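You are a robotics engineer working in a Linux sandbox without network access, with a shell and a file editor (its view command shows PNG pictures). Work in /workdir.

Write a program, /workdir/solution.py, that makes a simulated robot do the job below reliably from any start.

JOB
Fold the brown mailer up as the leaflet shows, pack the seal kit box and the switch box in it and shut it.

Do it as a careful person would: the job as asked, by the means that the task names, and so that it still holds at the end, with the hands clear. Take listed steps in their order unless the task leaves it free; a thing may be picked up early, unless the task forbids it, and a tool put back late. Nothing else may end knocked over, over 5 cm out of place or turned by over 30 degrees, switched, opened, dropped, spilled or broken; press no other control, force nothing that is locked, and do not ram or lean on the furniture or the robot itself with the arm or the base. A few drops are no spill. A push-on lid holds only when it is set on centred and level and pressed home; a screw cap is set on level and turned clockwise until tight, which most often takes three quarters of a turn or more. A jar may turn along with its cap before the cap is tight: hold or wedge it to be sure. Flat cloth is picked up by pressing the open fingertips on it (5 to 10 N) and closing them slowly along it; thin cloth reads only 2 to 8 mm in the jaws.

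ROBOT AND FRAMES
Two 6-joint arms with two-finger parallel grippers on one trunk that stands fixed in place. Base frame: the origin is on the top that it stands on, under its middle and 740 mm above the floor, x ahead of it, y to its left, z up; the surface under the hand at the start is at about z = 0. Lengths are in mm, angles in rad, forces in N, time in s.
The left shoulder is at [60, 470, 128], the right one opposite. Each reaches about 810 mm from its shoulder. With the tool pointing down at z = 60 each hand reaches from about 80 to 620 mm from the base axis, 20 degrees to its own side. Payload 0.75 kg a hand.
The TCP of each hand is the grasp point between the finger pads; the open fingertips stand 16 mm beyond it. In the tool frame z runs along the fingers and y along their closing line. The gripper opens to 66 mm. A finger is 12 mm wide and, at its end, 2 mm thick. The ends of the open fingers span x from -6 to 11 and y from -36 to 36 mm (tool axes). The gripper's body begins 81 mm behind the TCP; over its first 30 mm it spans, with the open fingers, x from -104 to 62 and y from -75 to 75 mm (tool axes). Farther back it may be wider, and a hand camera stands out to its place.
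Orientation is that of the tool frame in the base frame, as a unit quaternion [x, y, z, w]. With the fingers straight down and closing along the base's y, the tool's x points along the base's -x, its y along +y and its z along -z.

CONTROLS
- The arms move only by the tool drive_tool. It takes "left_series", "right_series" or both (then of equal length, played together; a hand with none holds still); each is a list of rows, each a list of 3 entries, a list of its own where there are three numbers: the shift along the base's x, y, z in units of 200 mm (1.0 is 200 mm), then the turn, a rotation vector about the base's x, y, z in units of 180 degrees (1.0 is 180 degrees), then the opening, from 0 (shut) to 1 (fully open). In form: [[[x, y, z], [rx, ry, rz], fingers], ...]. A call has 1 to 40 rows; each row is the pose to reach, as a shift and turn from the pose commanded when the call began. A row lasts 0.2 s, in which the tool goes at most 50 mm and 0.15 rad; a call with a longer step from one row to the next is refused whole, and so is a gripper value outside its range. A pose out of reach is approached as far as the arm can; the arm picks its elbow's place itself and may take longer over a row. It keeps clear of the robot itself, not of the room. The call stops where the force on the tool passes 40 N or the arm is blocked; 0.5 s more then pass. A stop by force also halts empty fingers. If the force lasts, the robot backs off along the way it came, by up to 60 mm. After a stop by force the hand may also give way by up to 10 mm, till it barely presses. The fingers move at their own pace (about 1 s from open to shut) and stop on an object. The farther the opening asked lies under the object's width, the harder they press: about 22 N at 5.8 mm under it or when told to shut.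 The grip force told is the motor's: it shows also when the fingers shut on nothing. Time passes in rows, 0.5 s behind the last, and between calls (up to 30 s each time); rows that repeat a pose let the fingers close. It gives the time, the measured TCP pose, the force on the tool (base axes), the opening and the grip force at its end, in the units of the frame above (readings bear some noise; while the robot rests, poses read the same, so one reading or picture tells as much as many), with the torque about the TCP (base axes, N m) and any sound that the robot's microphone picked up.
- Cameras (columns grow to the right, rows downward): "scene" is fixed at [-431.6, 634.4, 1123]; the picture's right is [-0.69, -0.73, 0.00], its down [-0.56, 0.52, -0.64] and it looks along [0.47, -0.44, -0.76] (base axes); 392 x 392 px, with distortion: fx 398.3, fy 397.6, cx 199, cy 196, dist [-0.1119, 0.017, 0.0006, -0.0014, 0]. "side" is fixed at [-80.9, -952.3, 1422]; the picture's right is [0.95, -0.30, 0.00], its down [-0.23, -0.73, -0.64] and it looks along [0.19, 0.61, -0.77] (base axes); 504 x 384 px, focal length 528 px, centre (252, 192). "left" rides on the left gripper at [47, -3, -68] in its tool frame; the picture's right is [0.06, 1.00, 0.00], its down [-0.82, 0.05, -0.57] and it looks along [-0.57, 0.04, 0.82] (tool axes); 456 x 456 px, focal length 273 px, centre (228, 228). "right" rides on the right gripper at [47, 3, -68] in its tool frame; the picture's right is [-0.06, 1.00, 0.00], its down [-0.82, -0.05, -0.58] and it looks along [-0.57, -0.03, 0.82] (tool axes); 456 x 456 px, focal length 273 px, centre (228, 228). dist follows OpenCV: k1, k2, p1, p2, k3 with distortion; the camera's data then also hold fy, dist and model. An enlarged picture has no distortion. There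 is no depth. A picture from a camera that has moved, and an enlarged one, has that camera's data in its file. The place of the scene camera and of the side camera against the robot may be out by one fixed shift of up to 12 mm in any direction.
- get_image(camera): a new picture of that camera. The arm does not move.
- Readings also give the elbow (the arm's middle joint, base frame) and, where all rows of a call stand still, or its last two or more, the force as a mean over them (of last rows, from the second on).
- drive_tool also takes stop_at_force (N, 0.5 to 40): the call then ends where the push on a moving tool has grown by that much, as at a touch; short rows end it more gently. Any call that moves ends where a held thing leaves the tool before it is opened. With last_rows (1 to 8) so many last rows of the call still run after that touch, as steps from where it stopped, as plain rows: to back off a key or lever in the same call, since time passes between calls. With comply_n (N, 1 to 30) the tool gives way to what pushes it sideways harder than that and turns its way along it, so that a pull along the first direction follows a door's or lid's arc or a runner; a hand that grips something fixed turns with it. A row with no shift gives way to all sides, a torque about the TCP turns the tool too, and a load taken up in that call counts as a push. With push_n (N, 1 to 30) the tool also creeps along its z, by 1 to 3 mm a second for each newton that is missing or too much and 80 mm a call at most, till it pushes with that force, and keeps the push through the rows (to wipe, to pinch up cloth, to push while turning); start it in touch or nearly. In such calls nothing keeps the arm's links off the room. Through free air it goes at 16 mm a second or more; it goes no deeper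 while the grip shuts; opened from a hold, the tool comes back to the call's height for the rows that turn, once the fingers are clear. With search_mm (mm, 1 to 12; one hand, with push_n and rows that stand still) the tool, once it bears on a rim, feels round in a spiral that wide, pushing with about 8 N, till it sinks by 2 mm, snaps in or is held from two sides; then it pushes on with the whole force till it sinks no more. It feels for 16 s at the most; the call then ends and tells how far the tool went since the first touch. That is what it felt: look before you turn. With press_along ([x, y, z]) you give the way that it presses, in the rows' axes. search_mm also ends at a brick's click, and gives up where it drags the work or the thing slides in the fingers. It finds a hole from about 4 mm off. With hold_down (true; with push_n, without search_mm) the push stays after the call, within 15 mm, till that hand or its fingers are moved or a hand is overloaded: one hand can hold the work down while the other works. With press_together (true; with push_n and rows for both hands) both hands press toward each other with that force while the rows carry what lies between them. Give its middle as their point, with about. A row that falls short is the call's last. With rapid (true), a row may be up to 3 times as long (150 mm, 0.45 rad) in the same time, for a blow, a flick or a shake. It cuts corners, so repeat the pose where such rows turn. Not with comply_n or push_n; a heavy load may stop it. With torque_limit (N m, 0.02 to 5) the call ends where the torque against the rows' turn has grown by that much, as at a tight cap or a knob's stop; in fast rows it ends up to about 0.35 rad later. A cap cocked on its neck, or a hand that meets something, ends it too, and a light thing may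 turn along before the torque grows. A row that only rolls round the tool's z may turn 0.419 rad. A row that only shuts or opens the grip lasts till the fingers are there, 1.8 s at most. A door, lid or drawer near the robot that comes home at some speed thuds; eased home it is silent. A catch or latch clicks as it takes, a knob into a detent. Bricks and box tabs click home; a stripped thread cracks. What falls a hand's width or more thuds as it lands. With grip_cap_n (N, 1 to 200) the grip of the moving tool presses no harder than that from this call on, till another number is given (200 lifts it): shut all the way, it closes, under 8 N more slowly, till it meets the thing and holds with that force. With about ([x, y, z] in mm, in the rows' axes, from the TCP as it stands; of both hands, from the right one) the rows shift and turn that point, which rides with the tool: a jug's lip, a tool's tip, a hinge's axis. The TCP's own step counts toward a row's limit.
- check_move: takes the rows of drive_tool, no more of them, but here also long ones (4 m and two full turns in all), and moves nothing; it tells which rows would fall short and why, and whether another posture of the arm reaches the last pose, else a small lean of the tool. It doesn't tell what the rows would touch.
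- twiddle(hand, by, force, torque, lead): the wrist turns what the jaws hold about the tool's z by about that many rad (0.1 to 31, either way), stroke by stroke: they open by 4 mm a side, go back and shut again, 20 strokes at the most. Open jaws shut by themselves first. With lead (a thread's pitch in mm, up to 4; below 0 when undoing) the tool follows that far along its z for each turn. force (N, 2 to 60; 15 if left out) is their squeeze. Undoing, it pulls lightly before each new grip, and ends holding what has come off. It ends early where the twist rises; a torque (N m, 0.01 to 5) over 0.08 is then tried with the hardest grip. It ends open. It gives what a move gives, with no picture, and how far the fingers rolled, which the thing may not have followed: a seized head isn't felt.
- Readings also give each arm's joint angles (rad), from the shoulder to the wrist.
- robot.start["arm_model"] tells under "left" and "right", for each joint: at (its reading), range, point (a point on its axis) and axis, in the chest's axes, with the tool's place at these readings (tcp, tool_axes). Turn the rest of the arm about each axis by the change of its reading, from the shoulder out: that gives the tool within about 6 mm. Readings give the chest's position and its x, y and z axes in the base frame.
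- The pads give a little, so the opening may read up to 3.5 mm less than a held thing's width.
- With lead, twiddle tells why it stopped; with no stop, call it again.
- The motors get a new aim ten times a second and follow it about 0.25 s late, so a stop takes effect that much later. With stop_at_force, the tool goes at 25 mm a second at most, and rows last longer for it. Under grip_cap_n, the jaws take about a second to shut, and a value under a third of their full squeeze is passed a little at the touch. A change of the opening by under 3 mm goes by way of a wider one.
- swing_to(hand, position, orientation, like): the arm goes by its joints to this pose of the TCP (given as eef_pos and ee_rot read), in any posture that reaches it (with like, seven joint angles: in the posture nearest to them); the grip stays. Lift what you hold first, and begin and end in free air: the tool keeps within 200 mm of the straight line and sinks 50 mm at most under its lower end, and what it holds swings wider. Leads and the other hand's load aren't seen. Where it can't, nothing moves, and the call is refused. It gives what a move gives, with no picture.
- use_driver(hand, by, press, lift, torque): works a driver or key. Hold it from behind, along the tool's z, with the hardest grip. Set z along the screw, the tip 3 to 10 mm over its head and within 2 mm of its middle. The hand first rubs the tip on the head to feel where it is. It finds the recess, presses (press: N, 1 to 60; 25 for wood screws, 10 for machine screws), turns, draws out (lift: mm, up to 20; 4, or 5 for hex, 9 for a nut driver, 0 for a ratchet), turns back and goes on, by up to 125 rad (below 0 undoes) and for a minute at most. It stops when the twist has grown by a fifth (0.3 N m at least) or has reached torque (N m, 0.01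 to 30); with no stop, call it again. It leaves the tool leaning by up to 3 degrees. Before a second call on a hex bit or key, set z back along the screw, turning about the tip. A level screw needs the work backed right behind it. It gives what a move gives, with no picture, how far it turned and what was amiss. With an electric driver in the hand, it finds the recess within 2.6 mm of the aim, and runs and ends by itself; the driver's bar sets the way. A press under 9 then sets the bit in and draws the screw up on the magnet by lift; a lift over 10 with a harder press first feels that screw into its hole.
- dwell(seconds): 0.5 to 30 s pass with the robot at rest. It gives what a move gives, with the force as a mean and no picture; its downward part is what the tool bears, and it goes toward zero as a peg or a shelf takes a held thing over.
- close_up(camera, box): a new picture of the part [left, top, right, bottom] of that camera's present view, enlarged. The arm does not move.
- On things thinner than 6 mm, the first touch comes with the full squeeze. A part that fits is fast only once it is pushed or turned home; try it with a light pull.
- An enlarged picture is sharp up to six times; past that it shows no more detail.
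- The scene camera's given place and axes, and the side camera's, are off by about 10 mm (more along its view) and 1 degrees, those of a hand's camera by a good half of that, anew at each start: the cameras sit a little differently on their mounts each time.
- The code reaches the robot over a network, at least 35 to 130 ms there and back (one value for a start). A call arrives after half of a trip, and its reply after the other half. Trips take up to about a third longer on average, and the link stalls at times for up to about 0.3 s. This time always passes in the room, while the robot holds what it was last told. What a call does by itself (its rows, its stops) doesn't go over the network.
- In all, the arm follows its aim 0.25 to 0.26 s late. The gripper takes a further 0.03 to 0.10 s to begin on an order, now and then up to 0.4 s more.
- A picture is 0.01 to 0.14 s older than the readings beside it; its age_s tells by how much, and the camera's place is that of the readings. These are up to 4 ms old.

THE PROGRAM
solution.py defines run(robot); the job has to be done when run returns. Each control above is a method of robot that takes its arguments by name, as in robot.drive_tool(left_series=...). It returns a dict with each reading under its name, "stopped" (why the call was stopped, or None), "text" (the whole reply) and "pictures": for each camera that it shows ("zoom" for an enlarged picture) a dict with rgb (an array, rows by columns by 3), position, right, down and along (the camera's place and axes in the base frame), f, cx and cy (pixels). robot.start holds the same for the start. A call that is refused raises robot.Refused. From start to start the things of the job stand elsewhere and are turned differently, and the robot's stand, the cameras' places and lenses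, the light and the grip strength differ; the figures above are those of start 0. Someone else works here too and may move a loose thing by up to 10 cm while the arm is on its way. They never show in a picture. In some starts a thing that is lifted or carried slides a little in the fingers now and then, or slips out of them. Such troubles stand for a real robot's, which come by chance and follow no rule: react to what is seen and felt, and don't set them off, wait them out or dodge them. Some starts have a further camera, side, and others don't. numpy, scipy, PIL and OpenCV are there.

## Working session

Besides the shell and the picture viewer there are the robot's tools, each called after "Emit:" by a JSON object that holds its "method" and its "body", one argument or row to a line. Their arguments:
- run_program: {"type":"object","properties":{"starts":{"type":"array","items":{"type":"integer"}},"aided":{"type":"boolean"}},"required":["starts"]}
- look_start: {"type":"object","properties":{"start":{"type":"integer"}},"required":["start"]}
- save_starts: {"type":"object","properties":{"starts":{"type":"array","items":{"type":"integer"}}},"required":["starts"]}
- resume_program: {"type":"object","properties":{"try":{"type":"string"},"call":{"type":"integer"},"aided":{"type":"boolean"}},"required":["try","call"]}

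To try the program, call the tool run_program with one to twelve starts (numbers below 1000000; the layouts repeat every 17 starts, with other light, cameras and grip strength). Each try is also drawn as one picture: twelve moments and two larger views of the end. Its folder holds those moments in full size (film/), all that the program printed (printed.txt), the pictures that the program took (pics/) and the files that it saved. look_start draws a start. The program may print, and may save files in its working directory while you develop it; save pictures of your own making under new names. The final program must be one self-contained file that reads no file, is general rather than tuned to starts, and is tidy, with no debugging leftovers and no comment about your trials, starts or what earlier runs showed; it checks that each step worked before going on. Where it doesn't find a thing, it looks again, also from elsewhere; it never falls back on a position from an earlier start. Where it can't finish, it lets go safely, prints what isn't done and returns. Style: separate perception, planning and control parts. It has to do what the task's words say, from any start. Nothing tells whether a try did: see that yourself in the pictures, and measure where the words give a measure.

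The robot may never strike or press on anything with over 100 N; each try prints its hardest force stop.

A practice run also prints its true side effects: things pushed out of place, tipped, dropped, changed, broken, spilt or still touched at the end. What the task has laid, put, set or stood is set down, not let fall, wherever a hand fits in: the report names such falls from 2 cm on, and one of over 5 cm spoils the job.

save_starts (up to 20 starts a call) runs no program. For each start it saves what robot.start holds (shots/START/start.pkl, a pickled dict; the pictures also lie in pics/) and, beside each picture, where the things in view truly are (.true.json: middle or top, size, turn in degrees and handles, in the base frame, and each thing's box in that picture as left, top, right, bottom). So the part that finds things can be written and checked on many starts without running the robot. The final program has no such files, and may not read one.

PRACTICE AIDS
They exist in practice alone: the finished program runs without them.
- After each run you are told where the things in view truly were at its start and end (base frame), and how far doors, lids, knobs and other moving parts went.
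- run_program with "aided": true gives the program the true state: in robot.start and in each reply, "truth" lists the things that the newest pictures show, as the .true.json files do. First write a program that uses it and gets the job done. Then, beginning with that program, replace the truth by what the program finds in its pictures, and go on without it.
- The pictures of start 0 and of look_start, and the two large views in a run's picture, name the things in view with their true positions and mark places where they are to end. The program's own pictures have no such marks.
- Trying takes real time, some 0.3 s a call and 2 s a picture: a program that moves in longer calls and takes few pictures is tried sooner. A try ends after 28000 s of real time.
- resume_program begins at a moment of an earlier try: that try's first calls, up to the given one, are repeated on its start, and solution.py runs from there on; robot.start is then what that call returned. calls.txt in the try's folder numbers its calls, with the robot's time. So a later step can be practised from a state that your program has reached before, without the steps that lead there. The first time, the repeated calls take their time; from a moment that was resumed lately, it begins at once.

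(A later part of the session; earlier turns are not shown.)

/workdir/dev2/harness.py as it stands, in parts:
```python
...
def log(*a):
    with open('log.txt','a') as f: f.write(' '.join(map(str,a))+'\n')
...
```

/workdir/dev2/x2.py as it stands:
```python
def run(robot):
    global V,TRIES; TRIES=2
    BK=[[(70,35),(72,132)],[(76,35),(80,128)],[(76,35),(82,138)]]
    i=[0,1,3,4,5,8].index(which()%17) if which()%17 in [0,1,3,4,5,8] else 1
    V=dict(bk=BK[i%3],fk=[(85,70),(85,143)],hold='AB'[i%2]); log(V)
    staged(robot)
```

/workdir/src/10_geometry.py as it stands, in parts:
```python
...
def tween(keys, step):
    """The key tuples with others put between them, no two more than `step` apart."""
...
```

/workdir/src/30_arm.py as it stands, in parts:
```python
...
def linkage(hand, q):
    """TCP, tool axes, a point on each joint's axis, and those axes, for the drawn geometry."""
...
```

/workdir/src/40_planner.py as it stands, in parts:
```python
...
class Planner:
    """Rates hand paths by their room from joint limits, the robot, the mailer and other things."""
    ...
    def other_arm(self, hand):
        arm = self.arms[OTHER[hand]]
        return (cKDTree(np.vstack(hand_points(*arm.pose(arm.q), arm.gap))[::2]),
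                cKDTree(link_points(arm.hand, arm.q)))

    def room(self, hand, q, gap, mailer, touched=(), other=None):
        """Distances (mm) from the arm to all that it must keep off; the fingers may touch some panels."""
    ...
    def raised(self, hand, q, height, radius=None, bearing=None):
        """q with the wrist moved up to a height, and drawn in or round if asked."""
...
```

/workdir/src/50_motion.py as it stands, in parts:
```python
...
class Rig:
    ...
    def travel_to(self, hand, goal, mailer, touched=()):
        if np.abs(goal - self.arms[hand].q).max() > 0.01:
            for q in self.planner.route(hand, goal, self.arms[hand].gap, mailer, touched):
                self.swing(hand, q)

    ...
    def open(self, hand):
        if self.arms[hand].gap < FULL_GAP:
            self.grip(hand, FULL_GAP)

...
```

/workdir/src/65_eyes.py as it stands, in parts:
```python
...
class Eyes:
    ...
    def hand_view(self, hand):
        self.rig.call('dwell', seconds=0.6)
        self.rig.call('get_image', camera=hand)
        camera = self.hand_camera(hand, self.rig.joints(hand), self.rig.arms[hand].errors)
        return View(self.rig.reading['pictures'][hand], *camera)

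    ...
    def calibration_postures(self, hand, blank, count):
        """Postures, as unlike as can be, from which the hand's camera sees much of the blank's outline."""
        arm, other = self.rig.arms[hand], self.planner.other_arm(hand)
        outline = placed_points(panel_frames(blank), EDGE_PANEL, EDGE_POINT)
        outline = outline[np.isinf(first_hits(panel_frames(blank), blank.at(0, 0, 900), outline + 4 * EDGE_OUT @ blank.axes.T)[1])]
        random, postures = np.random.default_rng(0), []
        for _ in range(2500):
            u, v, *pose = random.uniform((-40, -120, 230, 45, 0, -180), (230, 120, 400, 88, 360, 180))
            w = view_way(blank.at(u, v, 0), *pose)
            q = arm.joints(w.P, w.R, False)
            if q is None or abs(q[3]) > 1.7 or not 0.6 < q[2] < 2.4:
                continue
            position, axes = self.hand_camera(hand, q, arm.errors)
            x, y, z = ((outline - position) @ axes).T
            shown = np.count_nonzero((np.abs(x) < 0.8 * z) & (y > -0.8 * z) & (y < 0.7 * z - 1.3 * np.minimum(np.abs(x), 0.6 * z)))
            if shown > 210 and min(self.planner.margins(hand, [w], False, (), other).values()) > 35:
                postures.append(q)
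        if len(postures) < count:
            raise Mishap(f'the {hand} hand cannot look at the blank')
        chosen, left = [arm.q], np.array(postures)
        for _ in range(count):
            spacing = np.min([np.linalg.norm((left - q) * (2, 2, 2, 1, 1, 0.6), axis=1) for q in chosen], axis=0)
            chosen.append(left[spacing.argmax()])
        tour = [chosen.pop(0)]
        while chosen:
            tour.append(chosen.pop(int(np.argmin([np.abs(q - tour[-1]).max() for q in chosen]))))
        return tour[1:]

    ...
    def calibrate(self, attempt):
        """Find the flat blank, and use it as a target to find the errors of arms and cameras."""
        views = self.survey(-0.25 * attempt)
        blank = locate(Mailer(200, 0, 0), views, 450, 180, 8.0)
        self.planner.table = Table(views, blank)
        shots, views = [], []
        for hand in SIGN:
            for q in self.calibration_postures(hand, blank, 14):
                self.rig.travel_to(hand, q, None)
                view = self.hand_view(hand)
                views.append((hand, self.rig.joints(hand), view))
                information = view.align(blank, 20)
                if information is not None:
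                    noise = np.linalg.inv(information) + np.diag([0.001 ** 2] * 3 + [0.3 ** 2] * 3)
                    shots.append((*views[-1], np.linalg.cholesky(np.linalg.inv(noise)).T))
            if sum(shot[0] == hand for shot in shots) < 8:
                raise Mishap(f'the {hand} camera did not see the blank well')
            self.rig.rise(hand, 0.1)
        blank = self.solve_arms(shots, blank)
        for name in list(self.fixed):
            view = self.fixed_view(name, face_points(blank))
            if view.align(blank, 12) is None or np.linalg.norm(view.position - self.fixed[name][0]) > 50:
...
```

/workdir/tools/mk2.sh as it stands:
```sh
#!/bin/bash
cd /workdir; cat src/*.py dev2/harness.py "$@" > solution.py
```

```bash
cd /workdir; cat > dev2/dbg.py <<'E'
_route=Planner.route
def route(s,hand,goal,gap,mailer,touched=()):
    try: return _route(s,hand,goal,gap,mailer,touched)
    except Mishap:
        o=s.other_arm(hand); q0=s.arms[hand].q; log('  route from',q0,'to',goal)
        for q in tween([q0,s.raised(hand,q0,440),s.raised(hand,goal,440),goal],0.5): log('   ',q,linkage(hand,q)[0],{k:int(v) for k,v in s.room(hand,q,gap,mailer,touched,o).items() if v<20})
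        raise
Planner.route=route
E
tools/mk2.sh dev2/dbg.py dev2/x2.py; python tools/dry2.py 0 | head -16;python tools/dry2.py 3 | head -16
```

```text
{'bk': [(70, 35), (72, 132)], 'fk': [(85, 70), (85, 143)], 'hold': 'A'}
  route from [ 2.3  0.3  1.4 -0.8  1.8 -2. ] to [ 1.3  0.2  1.1 -0.4  1.7 -2.3]
    [ 2.3  0.3  1.4 -0.8  1.8 -2. ] [-88.   88.3 251. ] {}
    [ 2.3  0.3  1.2 -0.8  1.8 -2. ] [-105.1   68.9  299.8] {}
    [ 1.8  0.2  1.2 -0.6  1.8 -2.1] [ 72.9  42.6 299.9] {'mast': -31}
    [ 1.3  0.2  1.1 -0.4  1.7 -2.3] [239.6  87.3 307.2] {}
    [ 1.3  0.2  1.1 -0.4  1.7 -2.3] [239.6  87.3 307.2] {}
getting ready: no clear way for the left arm
  route from [ 2.3  0.3  1.4 -0.8  1.8 -2. ] to [ 1.3  0.2  1.1 -0.4  1.7 -2.3]
    [ 2.3  0.3  1.4 -0.8  1.8 -2. ] [-87.3  88.2 251. ] {}
    [ 2.3  0.3  1.2 -0.8  1.8 -2. ] [-104.3   68.7  299.8] {}
    [ 1.8  0.2  1.2 -0.6  1.8 -2.1] [ 73.8  43.1 300. ] {'mast': -30}
    [ 1.3  0.2  1.1 -0.4  1.7 -2.3] [240.   88.4 307.2] {}
    [ 1.3  0.2  1.1 -0.4  1.7 -2.3] [240.   88.4 307.2] {}
getting ready: no clear way for the left arm
FAILED finding the mailer and the boxes
{'bk': [(76, 35), (82, 138)], 'fk': [(85, 70), (85, 143)], 'hold': 'A'}
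  route from [ 2.2  0.4  1.2 -0.8  1.8 -2.1] to [ 1.4  0.4  1.  -0.6  1.6 -1.8]
    [ 2.2  0.4  1.2 -0.8  1.8 -2.1] [-83.1  44.1 251. ] {}
    [ 2.2  0.4  1.  -0.8  1.8 -2.1] [-99.5  22.5 301.6] {}
    [ 1.8  0.4  1.  -0.7  1.7 -2. ] [ 70.8 -12.8 287.6] {'mast': -31}
    [ 1.4  0.4  1.  -0.6  1.6 -1.8] [243.3  15.  276.4] {}
    [ 1.4  0.4  1.  -0.6  1.6 -1.8] [243.3  15.  276.4] {}
getting ready: no clear way for the left arm
  route from [ 2.2  0.4  1.2 -0.8  1.8 -2.1] to [ 1.4  0.4  1.  -0.6  1.7 -1.8]
    [ 2.2  0.4  1.2 -0.8  1.8 -2.1] [-84.   44.1 251. ] {}
    [ 2.2  0.4  1.  -0.8  1.8 -2.1] [-100.5   22.5  301.5] {}
    [ 1.8  0.4  1.  -0.7  1.7 -2. ] [ 69.5 -13.5 287.5] {'mast': -30}
    [ 1.4  0.4  1.  -0.6  1.7 -1.8] [242.1  13.3 276.4] {}
    [ 1.4  0.4  1.  -0.6  1.7 -1.8] [242.1  13.3 276.4] {}
getting ready: no clear way for the left arm
FAILED finding the mailer and the boxes
```

```bash
cd /workdir; python - <<'E'
s=open('src/65_eyes.py').read()
s=s.replace("if q is None or abs(q[3]) > 1.7 or not 0.6 < q[2] < 2.4:","if q is None or abs(q[3]) > 1.7 or not 0.6 < q[2] < 2.4 or w.P[0] < 70:")
s=s.replace("""                self.rig.travel_to(hand, q, None)
                view = self.hand_view(hand)
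""","""                try:
                    self.rig.travel_to(hand, q, None)
                except Mishap:
                    continue
                view = self.hand_view(hand)
""")
open('src/65_eyes.py','w').write(s)
E
tools/mk2.sh dev2/x2.py;  for s in 0 1 3 ; do echo == $s; python tools/dry2.py $s | grep -v "plan\|####" ; done
```

```text
== 0
{'bk': [(70, 35), (72, 132)], 'fk': [(85, 70), (85, 143)], 'hold': 'A'}
DONE
time 670
== 1
{'bk': [(76, 35), (80, 128)], 'fk': [(85, 70), (85, 143)], 'hold': 'B'}
DONE
time 703
== 3
{'bk': [(76, 35), (82, 138)], 'fk': [(85, 70), (85, 143)], 'hold': 'A'}
DONE
time 684
```

Emit:
{"method": "run_program", "body": {
  "starts": [0,1,3,4,5,8],
  "aided": true
}}

```text
start 0: the program crashed; ended at 7 s after 6 calls; force stops 0; side effects: none; picture: runs/030_start0/film.png
truly, at the start (base frame, mm): brown mailer middle [143.0, 189.0, 2.0], turned -117.0 degrees; seal kit box middle [547.0, -54.0, 10.0], turned -113.0 degrees; brown mailer inside top [146.0, 187.0, 3.0], turned -117.0 degrees; switch box middle [108.0, -165.0, 11.0], turned 169.0 degrees; brown mailer right lid wing middle [260.0, 1.0, 2.0], turned to 0.0 degrees (shut 90.0, open 0.0); brown mailer tuck flap middle [391.0, 60.0, 2.0], turned to -0.0 degrees (shut 90.0, open 0.0); brown mailer lid middle [311.0, 101.0, 2.0], turned to -0.0 degrees (shut 90.0, open 0.0); brown mailer right back ear middle [170.0, 37.0, 2.0], turned to 0.0 degrees (shut 90.0, open 0.0); mailer leaflet middle [557.0, 275.0, 133.0], turned -80.0 degrees; brown mailer back wall middle [228.0, 145.0, 2.0], turned to -0.0 degrees (shut 90.0, open 0.0); brown mailer left lid wing middle [363.0, 201.0, 2.0], turned to 0.0 degrees (shut 90.0, open 0.0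); brown mailer left inner wall middle [238.0, 372.0, 2.0], turned to 0.0 degrees (shut 90.0, open 0.0); brown mailer left back ear middle [283.0, 254.0, 2.0], turned to 0.0 degrees (shut 90.0, open 0.0); brown mailer left wall top middle [221.0, 340.0, 2.0], turned to 0.0 degrees (shut 90.0, open 0.0); brown mailer left outer wall middle [204.0, 306.0, 2.0], turned to 0.0 degrees (shut 90.0, open 0.0); brown mailer right outer wall middle [82.0, 71.0, 2.0], turned to 0.0 degrees (shut 90.0, open 0.0)
truly, at the end (base frame, mm): brown mailer middle [143.0, 189.0, 2.0], turned -117.0 degrees; seal kit box middle [547.0, -54.0, 10.0], turned -113.0 degrees; brown mailer inside top [146.0, 187.0, 3.0], turned -117.0 degrees; switch box middle [108.0, -165.0, 11.0], turned 169.0 degrees; brown mailer back wall middle [228.0, 145.0, 2.0], turned to -0.0 degrees (shut 90.0, open 0.0); brown mailer left outer wall middle [204.0, 306.0, 2.0], turned to 0.0 degrees (shut 90.0, open 0.0); brown mailer left back ear middle [283.0, 254.0, 2.0], turned to 0.0 degrees (shut 90.0, open 0.0); brown mailer front wall middle [58.0, 233.0, 2.0], turned to 0.0 degrees (shut 90.0, open 0.0); brown mailer left wall top middle [221.0, 340.0, 2.0], turned to 0.0 degrees (shut 90.0, open 0.0); brown mailer left front ear middle [116.0, 341.0, 2.0], turned to -0.0 degrees (shut 90.0, open 0.0); brown mailer left inner wall middle [238.0, 372.0, 2.0], turned to 0.0 degrees (shut 90.0, open 0.0); brown mailer lid middle [311.0, 101.0, 2.0], turned to -0.0 degrees (shut 90.0, open 0.0); brown mailer right outer wall middle [82.0, 71.0, 2.0], turned to 0.0 degrees (shut 90.0, open 0.0); brown mailer left lid wing middle [363.0, 201.0, 2.0], turned to 0.0 degrees (shut 90.0, open 0.0); brown mailer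 right back ear middle [170.0, 37.0, 2.0], turned to 0.0 degrees (shut 90.0, open 0.0); brown mailer right front ear middle [3.0, 123.0, 2.0], turned to -0.0 degrees (shut 90.0, open 0.0)
truly, parts that move: brown mailer right lid wing turns from 90 (shut) to 0 (open) degrees: 0 at the start, 0 to 0 on the way, 0 at the end; brown mailer tuck flap turns from 90 (shut) to 0 (open) degrees: -0 at the start, -0 to -0 on the way, -0 at the end; brown mailer lid turns from 90 (shut) to 0 (open) degrees: -0 at the start, -0 to -0 on the way, -0 at the end; brown mailer right back ear turns from 90 (shut) to 0 (open) degrees: 0 at the start, 0 to 0 on the way, 0 at the end; brown mailer back wall turns from 90 (shut) to 0 (open) degrees: -0 at the start, -0 to -0 on the way, -0 at the end; brown mailer left lid wing turns from 90 (shut) to 0 (open) degrees: 0 at the start, 0 to 0 on the way, 0 at the end; brown mailer left inner wall turns from 90 (shut) to 0 (open) degrees: 0 at the start, 0 to 0 on the way, 0 at the end; brown mailer left back ear turns from 90 (shut) to 0 (open) degrees: 0 at the start, 0 to 0 on the way, 0 at the end
Traceback (most recent call last):
  File "solution.py", line 1703, in run
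    staged(robot)
    ~~~~~~^^^^^^^
  File "solution.py", line 1690, in staged
    J.get_ready()
    ~~~~~~~~~~~^^
  File "solution.py", line 1273, in get_ready
    self.mailer, views = self.eyes.calibrate(attempt)
                         ~~~~~~~~~~~~~~~~~~~^^^^^^^^^
  File "solution.py", line 1653, in calibrate
    t=time.process_time(); m,views=cal(s,attempt); T=R.truth() if R.T else m
                                   ~~~^^^^^^^^^^^
  File "solution.py", line 1091, in calibrate
    views = self.survey(-0.25 * attempt)
  File "solution.py", line 1033, in survey
    views += [self.hand_view(hand) for hand in SIGN]
              ~~~~~~~~~~~~~~^^^^^^
  File "solution.py", line 1000, in hand_view
    self.rig.call('get_image', camera=hand)
    ~~~~~~~~~~~~~^^^^^^^^^^^^^^^^^^^^^^^^^^
  File "solution.py", line 1623, in logged
    log('%d %.0fs %s%s%s%s'%(R.n,r['time'],control[:2],txt,why,' NOTE %s'%str(ex)[:200] if ex else ''))
                                 ~^^^^^^^^
KeyError: 'time'

start 1: the program crashed; ended at 7 s after 6 calls; force stops 0; side effects: none; picture: runs/030_start1/film.png
truly, at the start (base frame, mm): brown mailer middle [82.0, 182.0, 2.0], turned -101.0 degrees; seal kit box middle [326.0, -86.0, 10.0], turned -62.0 degrees; brown mailer inside top [86.0, 181.0, 3.0], turned -101.0 degrees; switch box middle [188.0, -144.0, 11.0], turned 117.0 degrees; brown mailer right lid wing middle [246.0, 35.0, 2.0], turned to 0.0 degrees (shut 90.0, open 0.0); brown mailer tuck flap middle [356.0, 128.0, 2.0], turned to -0.0 degrees (shut 90.0, open 0.0); brown mailer lid middle [268.0, 145.0, 2.0], turned to -0.0 degrees (shut 90.0, open 0.0); mailer leaflet middle [551.0, 142.0, 133.0], turned -89.0 degrees; brown mailer right back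 ear middle [150.0, 43.0, 2.0], turned to 0.0 degrees (shut 90.0, open 0.0); brown mailer left lid wing middle [290.0, 255.0, 2.0], turned to 0.0 degrees (shut 90.0, open 0.0); brown mailer left back ear middle [198.0, 284.0, 2.0], turned to 0.0 degrees (shut 90.0, open 0.0); brown mailer back wall middle [176.0, 163.0, 2.0], turned to -0.0 degrees (shut 90.0, open 0.0); brown mailer left inner wall middle [122.0, 385.0, 2.0], turned to 0.0 degrees (shut 90.0, open 0.0); brown mailer left wall top middle [115.0, 348.0, 2.0], turned to 0.0 degrees (shut 90.0, open 0.0); brown mailer right outer wall middle [56.0, 52.0, 2.0], turned to 0.0 degrees (shut 90.0, open 0.0); brown mailer right wall top middle [49.0, 15.0, 2.0], turned to 0.0 degrees (shut 90.0, open 0.0)
truly, at the end (base frame, mm): brown mailer middle [82.0, 182.0, 2.0], turned -101.0 degrees; seal kit box middle [326.0, -86.0, 10.0], turned -62.0 degrees; brown mailer inside top [86.0, 181.0, 3.0], turned -101.0 degrees; switch box middle [188.0, -144.0, 11.0], turned 117.0 degrees; brown mailer back wall middle [176.0, 163.0, 2.0], turned to -0.0 degrees (shut 90.0, open 0.0); brown mailer left back ear middle [198.0, 284.0, 2.0], turned to 0.0 degrees (shut 90.0, open 0.0); brown mailer lid middle [268.0, 145.0, 2.0], turned to -0.0 degrees (shut 90.0, open 0.0); brown mailer left lid wing middle [290.0, 255.0, 2.0], turned to 0.0 degrees (shut 90.0, open 0.0); brown mailer left outer wall middle [107.0, 312.0, 2.0], turned to 0.0 degrees (shut 90.0, open 0.0); brown mailer left wall top middle [115.0, 348.0, 2.0], turned to 0.0 degrees (shut 90.0, open 0.0); brown mailer right back ear middle [150.0, 43.0, 2.0], turned to 0.0 degrees (shut 90.0, open 0.0); brown mailer left inner wall middle [122.0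, 385.0, 2.0], turned to 0.0 degrees (shut 90.0, open 0.0); brown mailer right lid wing middle [246.0, 35.0, 2.0], turned to 0.0 degrees (shut 90.0, open 0.0); brown mailer tuck flap middle [356.0, 128.0, 2.0], turned to -0.0 degrees (shut 90.0, open 0.0); brown mailer front wall middle [-12.0, 200.0, 2.0], turned to 0.0 degrees (shut 90.0, open 0.0); brown mailer left front ear middle [13.0, 320.0, 2.0], turned to -0.0 degrees (shut 90.0, open 0.0)
truly, parts that move: brown mailer right lid wing turns from 90 (shut) to 0 (open) degrees: 0 at the start, 0 to 0 on the way, 0 at the end; brown mailer tuck flap turns from 90 (shut) to 0 (open) degrees: -0 at the start, -0 to -0 on the way, -0 at the end; brown mailer lid turns from 90 (shut) to 0 (open) degrees: -0 at the start, -0 to -0 on the way, -0 at the end; brown mailer right back ear turns from 90 (shut) to 0 (open) degrees: 0 at the start, 0 to 0 on the way, 0 at the end; brown mailer left lid wing turns from 90 (shut) to 0 (open) degrees: 0 at the start, 0 to 0 on the way, 0 at the end; brown mailer left back ear turns from 90 (shut) to 0 (open) degrees: 0 at the start, 0 to 0 on the way, 0 at the end; brown mailer back wall turns from 90 (shut) to 0 (open) degrees: -0 at the start, -0 to -0 on the way, -0 at the end; brown mailer left inner wall turns from 90 (shut) to 0 (open) degrees: 0 at the start, 0 to 0 on the way, 0 at the end
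Traceback (most recent call last):
  File "solution.py", line 1703, in run
    staged(robot)
    ~~~~~~^^^^^^^
  File "solution.py", line 1690, in staged
    J.get_ready()
    ~~~~~~~~~~~^^
  File "solution.py", line 1273, in get_ready
    self.mailer, views = self.eyes.calibrate(attempt)
                         ~~~~~~~~~~~~~~~~~~~^^^^^^^^^
  File "solution.py", line 1653, in calibrate
    t=time.process_time(); m,views=cal(s,attempt); T=R.truth() if R.T else m
                                   ~~~^^^^^^^^^^^
  File "solution.py", line 1091, in calibrate
    views = self.survey(-0.25 * attempt)
  File "solution.py", line 1033, in survey
    views += [self.hand_view(hand) for hand in SIGN]
              ~~~~~~~~~~~~~~^^^^^^
  File "solution.py", line 1000, in hand_view
    self.rig.call('get_image', camera=hand)
    ~~~~~~~~~~~~~^^^^^^^^^^^^^^^^^^^^^^^^^^
  File "solution.py", line 1623, in logged
    log('%d %.0fs %s%s%s%s'%(R.n,r['time'],control[:2],txt,why,' NOTE %s'%str(ex)[:200] if ex else ''))
                                 ~^^^^^^^^
KeyError: 'time'

start 3: the program crashed; ended at 6 s after 6 calls; force stops 0; side effects: none; picture: runs/030_start3/film.png
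truly, at the start (base frame, mm): brown mailer middle [125.0, 156.0, 2.0], turned -105.0 degrees; seal kit box middle [416.0, -326.0, 10.0], turned 2.0 degrees; brown mailer inside top [129.0, 155.0, 3.0], turned -105.0 degrees; switch box middle [240.0, -191.0, 11.0], turned -142.0 degrees; brown mailer lid middle [308.0, 109.0, 2.0], turned to -0.0 degrees (shut 90.0, open 0.0); brown mailer left lid wing middle [337.0, 218.0, 2.0], turned to 0.0 degrees (shut 90.0, open 0.0); brown mailer right lid wing middle [281.0, 0.0, 2.0], turned to 0.0 degrees (shut 90.0, open 0.0); brown mailer tuck flap middle [396.0, 86.0, 2.0], turned to -0.0 degrees (shut 90.0, open 0.0); brown mailer back wall middle [218.0, 132.0, 2.0], turned to -0.0 degrees (shut 90.0, open 0.0); brown mailer left back ear middle [247.0, 251.0, 2.0], turned to 0.0 degrees (shut 90.0, open 0.0); mailer leaflet middle [551.0, 41.0, 133.0], turned -90.0 degrees; brown mailer right back ear middle [185.0, 14.0, 2.0], turned to 0.0 degrees (shut 90.0, open 0.0); brown mailer left outer wall middle [158.0, 285.0, 2.0], turned to 0.0 degrees (shut 90.0, open 0.0); brown mailer right inner wall middle [73.0, -44.0, 2.0], turned to 0.0 degrees (shut 90.0, open 0.0); brown mailer left wall top middle [168.0, 321.0, 2.0], turned to 0.0 degrees (shut 90.0, open 0.0); brown mailer right wall top middle [82.0, -8.0, 2.0], turned to 0.0 degrees (shut 90.0, open 0.0)
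truly, at the end (base frame, mm): brown mailer middle [125.0, 156.0, 2.0], turned -105.0 degrees; seal kit box middle [416.0, -326.0, 10.0], turned 2.0 degrees; brown mailer inside top [129.0, 155.0, 3.0], turned -105.0 degrees; switch box middle [240.0, -191.0, 11.0], turned -142.0 degrees; brown mailer left outer wall middle [158.0, 285.0, 2.0], turned to 0.0 degrees (shut 90.0, open 0.0); brown mailer left back ear middle [247.0, 251.0, 2.0], turned to 0.0 degrees (shut 90.0, open 0.0); brown mailer back wall middle [218.0, 132.0, 2.0], turned to -0.0 degrees (shut 90.0, open 0.0); brown mailer left wall top middle [168.0, 321.0, 2.0], turned to 0.0 degrees (shut 90.0, open 0.0); brown mailer left inner wall middle [177.0, 356.0, 2.0], turned to 0.0 degrees (shut 90.0, open 0.0); brown mailer left front ear middle [65.0, 299.0, 2.0], turned to -0.0 degrees (shut 90.0, open 0.0); brown mailer front wall middle [33.0, 180.0, 2.0], turned to 0.0 degrees (shut 90.0, open 0.0); brown mailer left lid wing middle [337.0, 218.0, 2.0], turned to 0.0 degrees (shut 90.0, open 0.0); brown mailer lid middle [308.0, 109.0, 2.0], turned to -0.0 degrees (shut 90.0, open 0.0); brown mailer right back ear middle [185.0, 14.0, 2.0], turned to 0.0 degrees (shut 90.0, open 0.0); brown mailer right outer wall middle [92.0, 28.0, 2.0], turned to 0.0 degrees (shut 90.0, open 0.0); brown mailer right inner wall middle [73.0, -44.0, 2.0], turned to 0.0 degrees (shut 90.0, open 0.0)
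truly, parts that move: brown mailer lid turns from 90 (shut) to 0 (open) degrees: -0 at the start, -0 to -0 on the way, -0 at the end; brown mailer left lid wing turns from 90 (shut) to 0 (open) degrees: 0 at the start, 0 to 0 on the way, 0 at the end; brown mailer right lid wing turns from 90 (shut) to 0 (open) degrees: 0 at the start, 0 to 0 on the way, 0 at the end; brown mailer tuck flap turns from 90 (shut) to 0 (open) degrees: -0 at the start, -0 to -0 on the way, -0 at the end; brown mailer back wall turns from 90 (shut) to 0 (open) degrees: -0 at the start, -0 to -0 on the way, -0 at the end; brown mailer left back ear turns from 90 (shut) to 0 (open) degrees: 0 at the start, 0 to 0 on the way, 0 at the end; brown mailer right back ear turns from 90 (shut) to 0 (open) degrees: 0 at the start, 0 to 0 on the way, 0 at the end; brown mailer left outer wall turns from 90 (shut) to 0 (open) degrees: 0 at the start, 0 to 0 on the way, 0 at the end
Traceback (most recent call last):
  File "solution.py", line 1703, in run
    staged(robot)
    ~~~~~~^^^^^^^
  File "solution.py", line 1690, in staged
    J.get_ready()
    ~~~~~~~~~~~^^
  File "solution.py", line 1273, in get_ready
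    self.mailer, views = self.eyes.calibrate(attempt)
                         ~~~~~~~~~~~~~~~~~~~^^^^^^^^^
  File "solution.py", line 1653, in calibrate
    t=time.process_time(); m,views=cal(s,attempt); T=R.truth() if R.T else m
                                   ~~~^^^^^^^^^^^
  File "solution.py", line 1091, in calibrate
    views = self.survey(-0.25 * attempt)
  File "solution.py", line 1033, in survey
    views += [self.hand_view(hand) for hand in SIGN]
              ~~~~~~~~~~~~~~^^^^^^
  File "solution.py", line 1000, in hand_view
    self.rig.call('get_image', camera=hand)
    ~~~~~~~~~~~~~^^^^^^^^^^^^^^^^^^^^^^^^^^
  File "solution.py", line 1623, in logged
    log('%d %.0fs %s%s%s%s'%(R.n,r['time'],control[:2],txt,why,' NOTE %s'%str(ex)[:200] if ex else ''))
                                 ~^^^^^^^^
KeyError: 'time'

start 4: the program crashed; ended at 7 s after 6 calls; force stops 0; side effects: none; picture: runs/030_start4/film.png
truly, at the start (base frame, mm): brown mailer middle [162.0, 155.0, 2.0], turned -86.0 degrees; seal kit box middle [463.0, -213.0, 10.0], turned 146.0 degrees; brown mailer inside top [166.0, 155.0, 3.0], turned -86.0 degrees; switch box middle [209.0, -170.0, 11.0], turned -57.0 degrees; brown mailer lid middle [351.0, 169.0, 2.0], turned to -0.0 degrees (shut 90.0, open 0.0); brown mailer tuck flap middle [441.0, 176.0, 2.0], turned to -0.0 degrees (shut 90.0, open 0.0); brown mailer right lid wing middle [360.0, 57.0, 2.0], turned to 0.0 degrees (shut 90.0, open 0.0); mailer leaflet middle [592.0, 127.0, 133.0], turned -91.0 degrees; brown mailer left lid wing middle [343.0, 281.0, 2.0], turned to 0.0 degrees (shut 90.0, open 0.0); brown mailer back wall middle [257.0, 162.0, 2.0], turned to -0.0 degrees (shut 90.0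, open 0.0); brown mailer right back ear middle [265.0, 40.0, 2.0], turned to 0.0 degrees (shut 90.0, open 0.0); brown mailer left back ear middle [247.0, 284.0, 2.0], turned to 0.0 degrees (shut 90.0, open 0.0); brown mailer right inner wall middle [177.0, -51.0, 2.0], turned to 0.0 degrees (shut 90.0, open 0.0); brown mailer right wall top middle [175.0, -15.0, 2.0], turned to 0.0 degrees (shut 90.0, open 0.0); brown mailer right outer wall middle [172.0, 23.0, 2.0], turned to 0.0 degrees (shut 90.0, open 0.0); brown mailer left outer wall middle [152.0, 287.0, 2.0], turned to 0.0 degrees (shut 90.0, open 0.0)
truly, at the end (base frame, mm): brown mailer middle [162.0, 155.0, 2.0], turned -86.0 degrees; seal kit box middle [463.0, -213.0, 10.0], turned 146.0 degrees; brown mailer inside top [166.0, 155.0, 3.0], turned -86.0 degrees; switch box middle [209.0, -170.0, 11.0], turned -57.0 degrees; brown mailer left outer wall middle [152.0, 287.0, 2.0], turned to 0.0 degrees (shut 90.0, open 0.0); brown mailer left back ear middle [247.0, 284.0, 2.0], turned to 0.0 degrees (shut 90.0, open 0.0); brown mailer back wall middle [257.0, 162.0, 2.0], turned to -0.0 degrees (shut 90.0, open 0.0); brown mailer left wall top middle [149.0, 324.0, 2.0], turned to 0.0 degrees (shut 90.0, open 0.0); brown mailer left front ear middle [59.0, 270.0, 2.0], turned to -0.0 degrees (shut 90.0, open 0.0); brown mailer front wall middle [67.0, 148.0, 2.0], turned to 0.0 degrees (shut 90.0, open 0.0); brown mailer left inner wall middle [146.0, 361.0, 2.0], turned to 0.0 degrees (shut 90.0, open 0.0); brown mailer left lid wing middle [343.0, 281.0, 2.0], turned to 0.0 degrees (shut 90.0, open 0.0); brown mailer lid middle [351.0, 169.0, 2.0], turned to -0.0 degrees (shut 90.0, open 0.0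); brown mailer right inner wall middle [177.0, -51.0, 2.0], turned to 0.0 degrees (shut 90.0, open 0.0); brown mailer right back ear middle [265.0, 40.0, 2.0], turned to 0.0 degrees (shut 90.0, open 0.0); brown mailer right outer wall middle [172.0, 23.0, 2.0], turned to 0.0 degrees (shut 90.0, open 0.0)
truly, parts that move: brown mailer lid turns from 90 (shut) to 0 (open) degrees: -0 at the start, -0 to -0 on the way, -0 at the end; brown mailer tuck flap turns from 90 (shut) to 0 (open) degrees: -0 at the start, -0 to -0 on the way, -0 at the end; brown mailer right lid wing turns from 90 (shut) to 0 (open) degrees: 0 at the start, 0 to 0 on the way, 0 at the end; brown mailer left lid wing turns from 90 (shut) to 0 (open) degrees: 0 at the start, 0 to 0 on the way, 0 at the end; brown mailer back wall turns from 90 (shut) to 0 (open) degrees: -0 at the start, -0 to -0 on the way, -0 at the end; brown mailer right back ear turns from 90 (shut) to 0 (open) degrees: 0 at the start, 0 to 0 on the way, 0 at the end; brown mailer left back ear turns from 90 (shut) to 0 (open) degrees: 0 at the start, 0 to 0 on the way, 0 at the end; brown mailer right inner wall turns from 90 (shut) to 0 (open) degrees: 0 at the start, 0 to 0 on the way, 0 at the end
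Traceback (most recent call last):
  File "solution.py", line 1703, in run
    staged(robot)
    ~~~~~~^^^^^^^
  File "solution.py", line 1690, in staged
    J.get_ready()
    ~~~~~~~~~~~^^
  File "solution.py", line 1273, in get_ready
    self.mailer, views = self.eyes.calibrate(attempt)
                         ~~~~~~~~~~~~~~~~~~~^^^^^^^^^
  File "solution.py", line 1653, in calibrate
    t=time.process_time(); m,views=cal(s,attempt); T=R.truth() if R.T else m
                                   ~~~^^^^^^^^^^^
  File "solution.py", line 1091, in calibrate
    views = self.survey(-0.25 * attempt)
  File "solution.py", line 1033, in survey
    views += [self.hand_view(hand) for hand in SIGN]
              ~~~~~~~~~~~~~~^^^^^^
  File "solution.py", line 1000, in hand_view
    self.rig.call('get_image', camera=hand)
    ~~~~~~~~~~~~~^^^^^^^^^^^^^^^^^^^^^^^^^^
  File "solution.py", line 1623, in logged
    log('%d %.0fs %s%s%s%s'%(R.n,r['time'],control[:2],txt,why,' NOTE %s'%str(ex)[:200] if ex else ''))
                                 ~^^^^^^^^
KeyError: 'time'

start 5: the program crashed; ended at 7 s after 6 calls; force stops 0; side effects: none; picture: runs/030_start5/film.png
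truly, at the start (base frame, mm): brown mailer middle [125.0, 182.0, 2.0], turned -101.0 degrees; seal kit box middle [406.0, -217.0, 10.0], turned -101.0 degrees; brown mailer inside top [129.0, 181.0, 3.0], turned -101.0 degrees; switch box middle [340.0, -40.0, 11.0], turned -179.0 degrees; brown mailer right lid wing middle [291.0, 35.0, 2.0], turned to 0.0 degrees (shut 90.0, open 0.0); brown mailer right back ear middle [195.0, 43.0, 2.0], turned to 0.0 degrees (shut 90.0, open 0.0); brown mailer tuck flap middle [400.0, 129.0, 2.0], turned to -0.0 degrees (shut 90.0, open 0.0); brown mailer lid middle [311.0, 146.0, 2.0], turned to -0.0 degrees (shut 90.0, open 0.0); brown mailer left lid wing middle [333.0, 256.0, 2.0], turned to 0.0 degrees (shut 90.0, open 0.0); brown mailer back wall middle [219.0, 164.0, 2.0], turned to -0.0 degrees (shut 90.0, open 0.0); brown mailer left back ear middle [241.0, 284.0, 2.0], turned to 0.0 degrees (shut 90.0, open 0.0); brown mailer right inner wall middle [86.0, -21.0, 2.0], turned to 0.0 degrees (shut 90.0, open 0.0); mailer leaflet middle [555.0, 252.0, 133.0], turned -84.0 degrees; brown mailer right wall top middle [93.0, 15.0, 2.0], turned to 0.0 degrees (shut 90.0, open 0.0); brown mailer right outer wall middle [100.0, 51.0, 2.0], turned to 0.0 degrees (shut 90.0, open 0.0); brown mailer left outer wall middle [150.0, 312.0, 2.0], turned to 0.0 degrees (shut 90.0, open 0.0)
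truly, at the end (base frame, mm): brown mailer middle [125.0, 182.0, 2.0], turned -101.0 degrees; seal kit box middle [406.0, -217.0, 10.0], turned -101.0 degrees; brown mailer inside top [129.0, 181.0, 3.0], turned -101.0 degrees; switch box middle [340.0, -40.0, 11.0], turned -179.0 degrees; brown mailer back wall middle [219.0, 164.0, 2.0], turned to -0.0 degrees (shut 90.0, open 0.0); brown mailer left back ear middle [241.0, 284.0, 2.0], turned to 0.0 degrees (shut 90.0, open 0.0); brown mailer left outer wall middle [150.0, 312.0, 2.0], turned to 0.0 degrees (shut 90.0, open 0.0); brown mailer left wall top middle [157.0, 348.0, 2.0], turned to 0.0 degrees (shut 90.0, open 0.0); brown mailer lid middle [311.0, 146.0, 2.0], turned to -0.0 degrees (shut 90.0, open 0.0); brown mailer front wall middle [32.0, 199.0, 2.0], turned to 0.0 degrees (shut 90.0, open 0.0); brown mailer left lid wing middle [333.0, 256.0, 2.0], turned to 0.0 degrees (shut 90.0, open 0.0); brown mailer left front ear middle [56.0, 320.0, 2.0], turned to -0.0 degrees (shut 90.0, open 0.0); brown mailer left inner wall middle [164.0, 384.0, 2.0], turned to 0.0 degrees (shut 90.0, open 0.0); brown mailer right back ear middle [195.0, 43.0, 2.0], turned to 0.0 degrees (shut 90.0, open 0.0); brown mailer right outer wall middle [100.0, 51.0, 2.0], turned to 0.0 degrees (shut 90.0, open 0.0); brown mailer right lid wing middle [291.0, 35.0, 2.0], turned to 0.0 degrees (shut 90.0, open 0.0)
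truly, parts that move: brown mailer right lid wing turns from 90 (shut) to 0 (open) degrees: 0 at the start, 0 to 0 on the way, 0 at the end; brown mailer right back ear turns from 90 (shut) to 0 (open) degrees: 0 at the start, 0 to 0 on the way, 0 at the end; brown mailer tuck flap turns from 90 (shut) to 0 (open) degrees: -0 at the start, -0 to -0 on the way, -0 at the end; brown mailer lid turns from 90 (shut) to 0 (open) degrees: -0 at the start, -0 to -0 on the way, -0 at the end; brown mailer left lid wing turns from 90 (shut) to 0 (open) degrees: 0 at the start, 0 to 0 on the way, 0 at the end; brown mailer back wall turns from 90 (shut) to 0 (open) degrees: -0 at the start, -0 to -0 on the way, -0 at the end; brown mailer left back ear turns from 90 (shut) to 0 (open) degrees: 0 at the start, 0 to 0 on the way, 0 at the end; brown mailer right inner wall turns from 90 (shut) to 0 (open) degrees: 0 at the start, 0 to 0 on the way, 0 at the end
Traceback (most recent call last):
  File "solution.py", line 1703, in run
    staged(robot)
    ~~~~~~^^^^^^^
  File "solution.py", line 1690, in staged
    J.get_ready()
    ~~~~~~~~~~~^^
  File "solution.py", line 1273, in get_ready
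    self.mailer, views = self.eyes.calibrate(attempt)
                         ~~~~~~~~~~~~~~~~~~~^^^^^^^^^
  File "solution.py", line 1653, in calibrate
    t=time.process_time(); m,views=cal(s,attempt); T=R.truth() if R.T else m
                                   ~~~^^^^^^^^^^^
  File "solution.py", line 1091, in calibrate
    views = self.survey(-0.25 * attempt)
  File "solution.py", line 1033, in survey
    views += [self.hand_view(hand) for hand in SIGN]
              ~~~~~~~~~~~~~~^^^^^^
  File "solution.py", line 1000, in hand_view
    self.rig.call('get_image', camera=hand)
    ~~~~~~~~~~~~~^^^^^^^^^^^^^^^^^^^^^^^^^^
  File "solution.py", line 1623, in logged
    log('%d %.0fs %s%s%s%s'%(R.n,r['time'],control[:2],txt,why,' NOTE %s'%str(ex)[:200] if ex else ''))
                                 ~^^^^^^^^
KeyError: 'time'

start 8: the program crashed; ended at 7 s after 6 calls; force stops 0; side effects: none; picture: runs/030_start8/film.png
truly, at the start (base frame, mm): brown mailer middle [133.0, 65.0, 2.0], turned -83.0 degrees; seal kit box middle [520.0, -277.0, 10.0], turned 65.0 degrees; brown mailer inside top [137.0, 65.0, 3.0], turned -83.0 degrees; switch box middle [172.0, -226.0, 11.0], turned 140.0 degrees; brown mailer lid middle [321.0, 88.0, 2.0], turned to 0.0 degrees (shut 90.0, open 0.0); brown mailer tuck flap middle [410.0, 99.0, 2.0], turned to -0.0 degrees (shut 90.0, open 0.0); brown mailer right lid wing middle [335.0, -24.0, 2.0], turned to 0.0 degrees (shut 90.0, open 0.0); mailer leaflet middle [556.0, 91.0, 133.0], turned -102.0 degrees; brown mailer back wall middle [228.0, 76.0, 2.0], turned to -0.0 degrees (shut 90.0, open 0.0); brown mailer left lid wing middle [308.0, 199.0, 2.0], turned to 0.0 degrees (shut 90.0, open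 0.0); brown mailer right back ear middle [241.0, -46.0, 2.0], turned to 0.0 degrees (shut 90.0, open 0.0); brown mailer left back ear middle [211.0, 198.0, 2.0], turned to 0.0 degrees (shut 90.0, open 0.0); stapler arm middle [581.0, -475.0, 41.0], turned to -0.0 degrees (shut 0.0, open 9.0); brown mailer right outer wall middle [149.0, -67.0, 2.0], turned to 0.0 degrees (shut 90.0, open 0.0); brown mailer right wall top middle [153.0, -104.0, 2.0], turned to 0.0 degrees (shut 90.0, open 0.0); brown mailer left outer wall middle [117.0, 196.0, 2.0], turned to 0.0 degrees (shut 90.0, open 0.0)
truly, at the end (base frame, mm): brown mailer middle [133.0, 65.0, 2.0], turned -83.0 degrees; seal kit box middle [520.0, -277.0, 10.0], turned 65.0 degrees; brown mailer inside top [137.0, 65.0, 3.0], turned -83.0 degrees; switch box middle [172.0, -226.0, 11.0], turned 140.0 degrees; brown mailer left back ear middle [211.0, 198.0, 2.0], turned to 0.0 degrees (shut 90.0, open 0.0); brown mailer left outer wall middle [117.0, 196.0, 2.0], turned to 0.0 degrees (shut 90.0, open 0.0); brown mailer left wall top middle [112.0, 233.0, 2.0], turned to 0.0 degrees (shut 90.0, open 0.0); brown mailer right inner wall middle [158.0, -141.0, 2.0], turned to 0.0 degrees (shut 90.0, open 0.0); brown mailer left inner wall middle [108.0, 270.0, 2.0], turned to 0.0 degrees (shut 90.0, open 0.0); brown mailer right wall top middle [153.0, -104.0, 2.0], turned to 0.0 degrees (shut 90.0, open 0.0); brown mailer left lid wing middle [308.0, 199.0, 2.0], turned to 0.0 degrees (shut 90.0, open 0.0); brown mailer back wall middle [228.0, 76.0, 2.0], turned to -0.0 degrees (shut 90.0, open 0.0); brown mailer right outer wall middle [149.0, -67.0, 2.0], turned to 0.0 degrees (shut 90.0, open 0.0);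 brown mailer left front ear middle [24.0, 175.0, 2.0], turned to -0.0 degrees (shut 90.0, open 0.0); brown mailer right back ear middle [241.0, -46.0, 2.0], turned to 0.0 degrees (shut 90.0, open 0.0); brown mailer lid middle [321.0, 88.0, 2.0], turned to 0.0 degrees (shut 90.0, open 0.0)
truly, parts that move: brown mailer lid turns from 90 (shut) to 0 (open) degrees: 0 at the start, 0 to 0 on the way, 0 at the end; brown mailer tuck flap turns from 90 (shut) to 0 (open) degrees: -0 at the start, -0 to -0 on the way, -0 at the end; brown mailer right lid wing turns from 90 (shut) to 0 (open) degrees: 0 at the start, 0 to 0 on the way, 0 at the end; brown mailer back wall turns from 90 (shut) to 0 (open) degrees: -0 at the start, -0 to -0 on the way, -0 at the end; brown mailer left lid wing turns from 90 (shut) to 0 (open) degrees: 0 at the start, 0 to 0 on the way, 0 at the end; brown mailer right back ear turns from 90 (shut) to 0 (open) degrees: 0 at the start, 0 to 0 on the way, 0 at the end; brown mailer left back ear turns from 90 (shut) to 0 (open) degrees: 0 at the start, 0 to 0 on the way, 0 at the end; stapler arm turns from 0 (shut) to 9 (open) degrees: -0 at the start, -0 to -0 on the way, -0 at the end
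Traceback (most recent call last):
  File "solution.py", line 1703, in run
    staged(robot)
    ~~~~~~^^^^^^^
  File "solution.py", line 1690, in staged
    J.get_ready()
    ~~~~~~~~~~~^^
  File "solution.py", line 1273, in get_ready
    self.mailer, views = self.eyes.calibrate(attempt)
                         ~~~~~~~~~~~~~~~~~~~^^^^^^^^^
  File "solution.py", line 1653, in calibrate
    t=time.process_time(); m,views=cal(s,attempt); T=R.truth() if R.T else m
                                   ~~~^^^^^^^^^^^
  File "solution.py", line 1091, in calibrate
    views = self.survey(-0.25 * attempt)
  File "solution.py", line 1033, in survey
    views += [self.hand_view(hand) for hand in SIGN]
              ~~~~~~~~~~~~~~^^^^^^
  File "solution.py", line 1000, in hand_view
    self.rig.call('get_image', camera=hand)
    ~~~~~~~~~~~~~^^^^^^^^^^^^^^^^^^^^^^^^^^
  File "solution.py", line 1623, in logged
    log('%d %.0fs %s%s%s%s'%(R.n,r['time'],control[:2],txt,why,' NOTE %s'%str(ex)[:200] if ex else ''))
                                 ~^^^^^^^^
KeyError: 'time'
```

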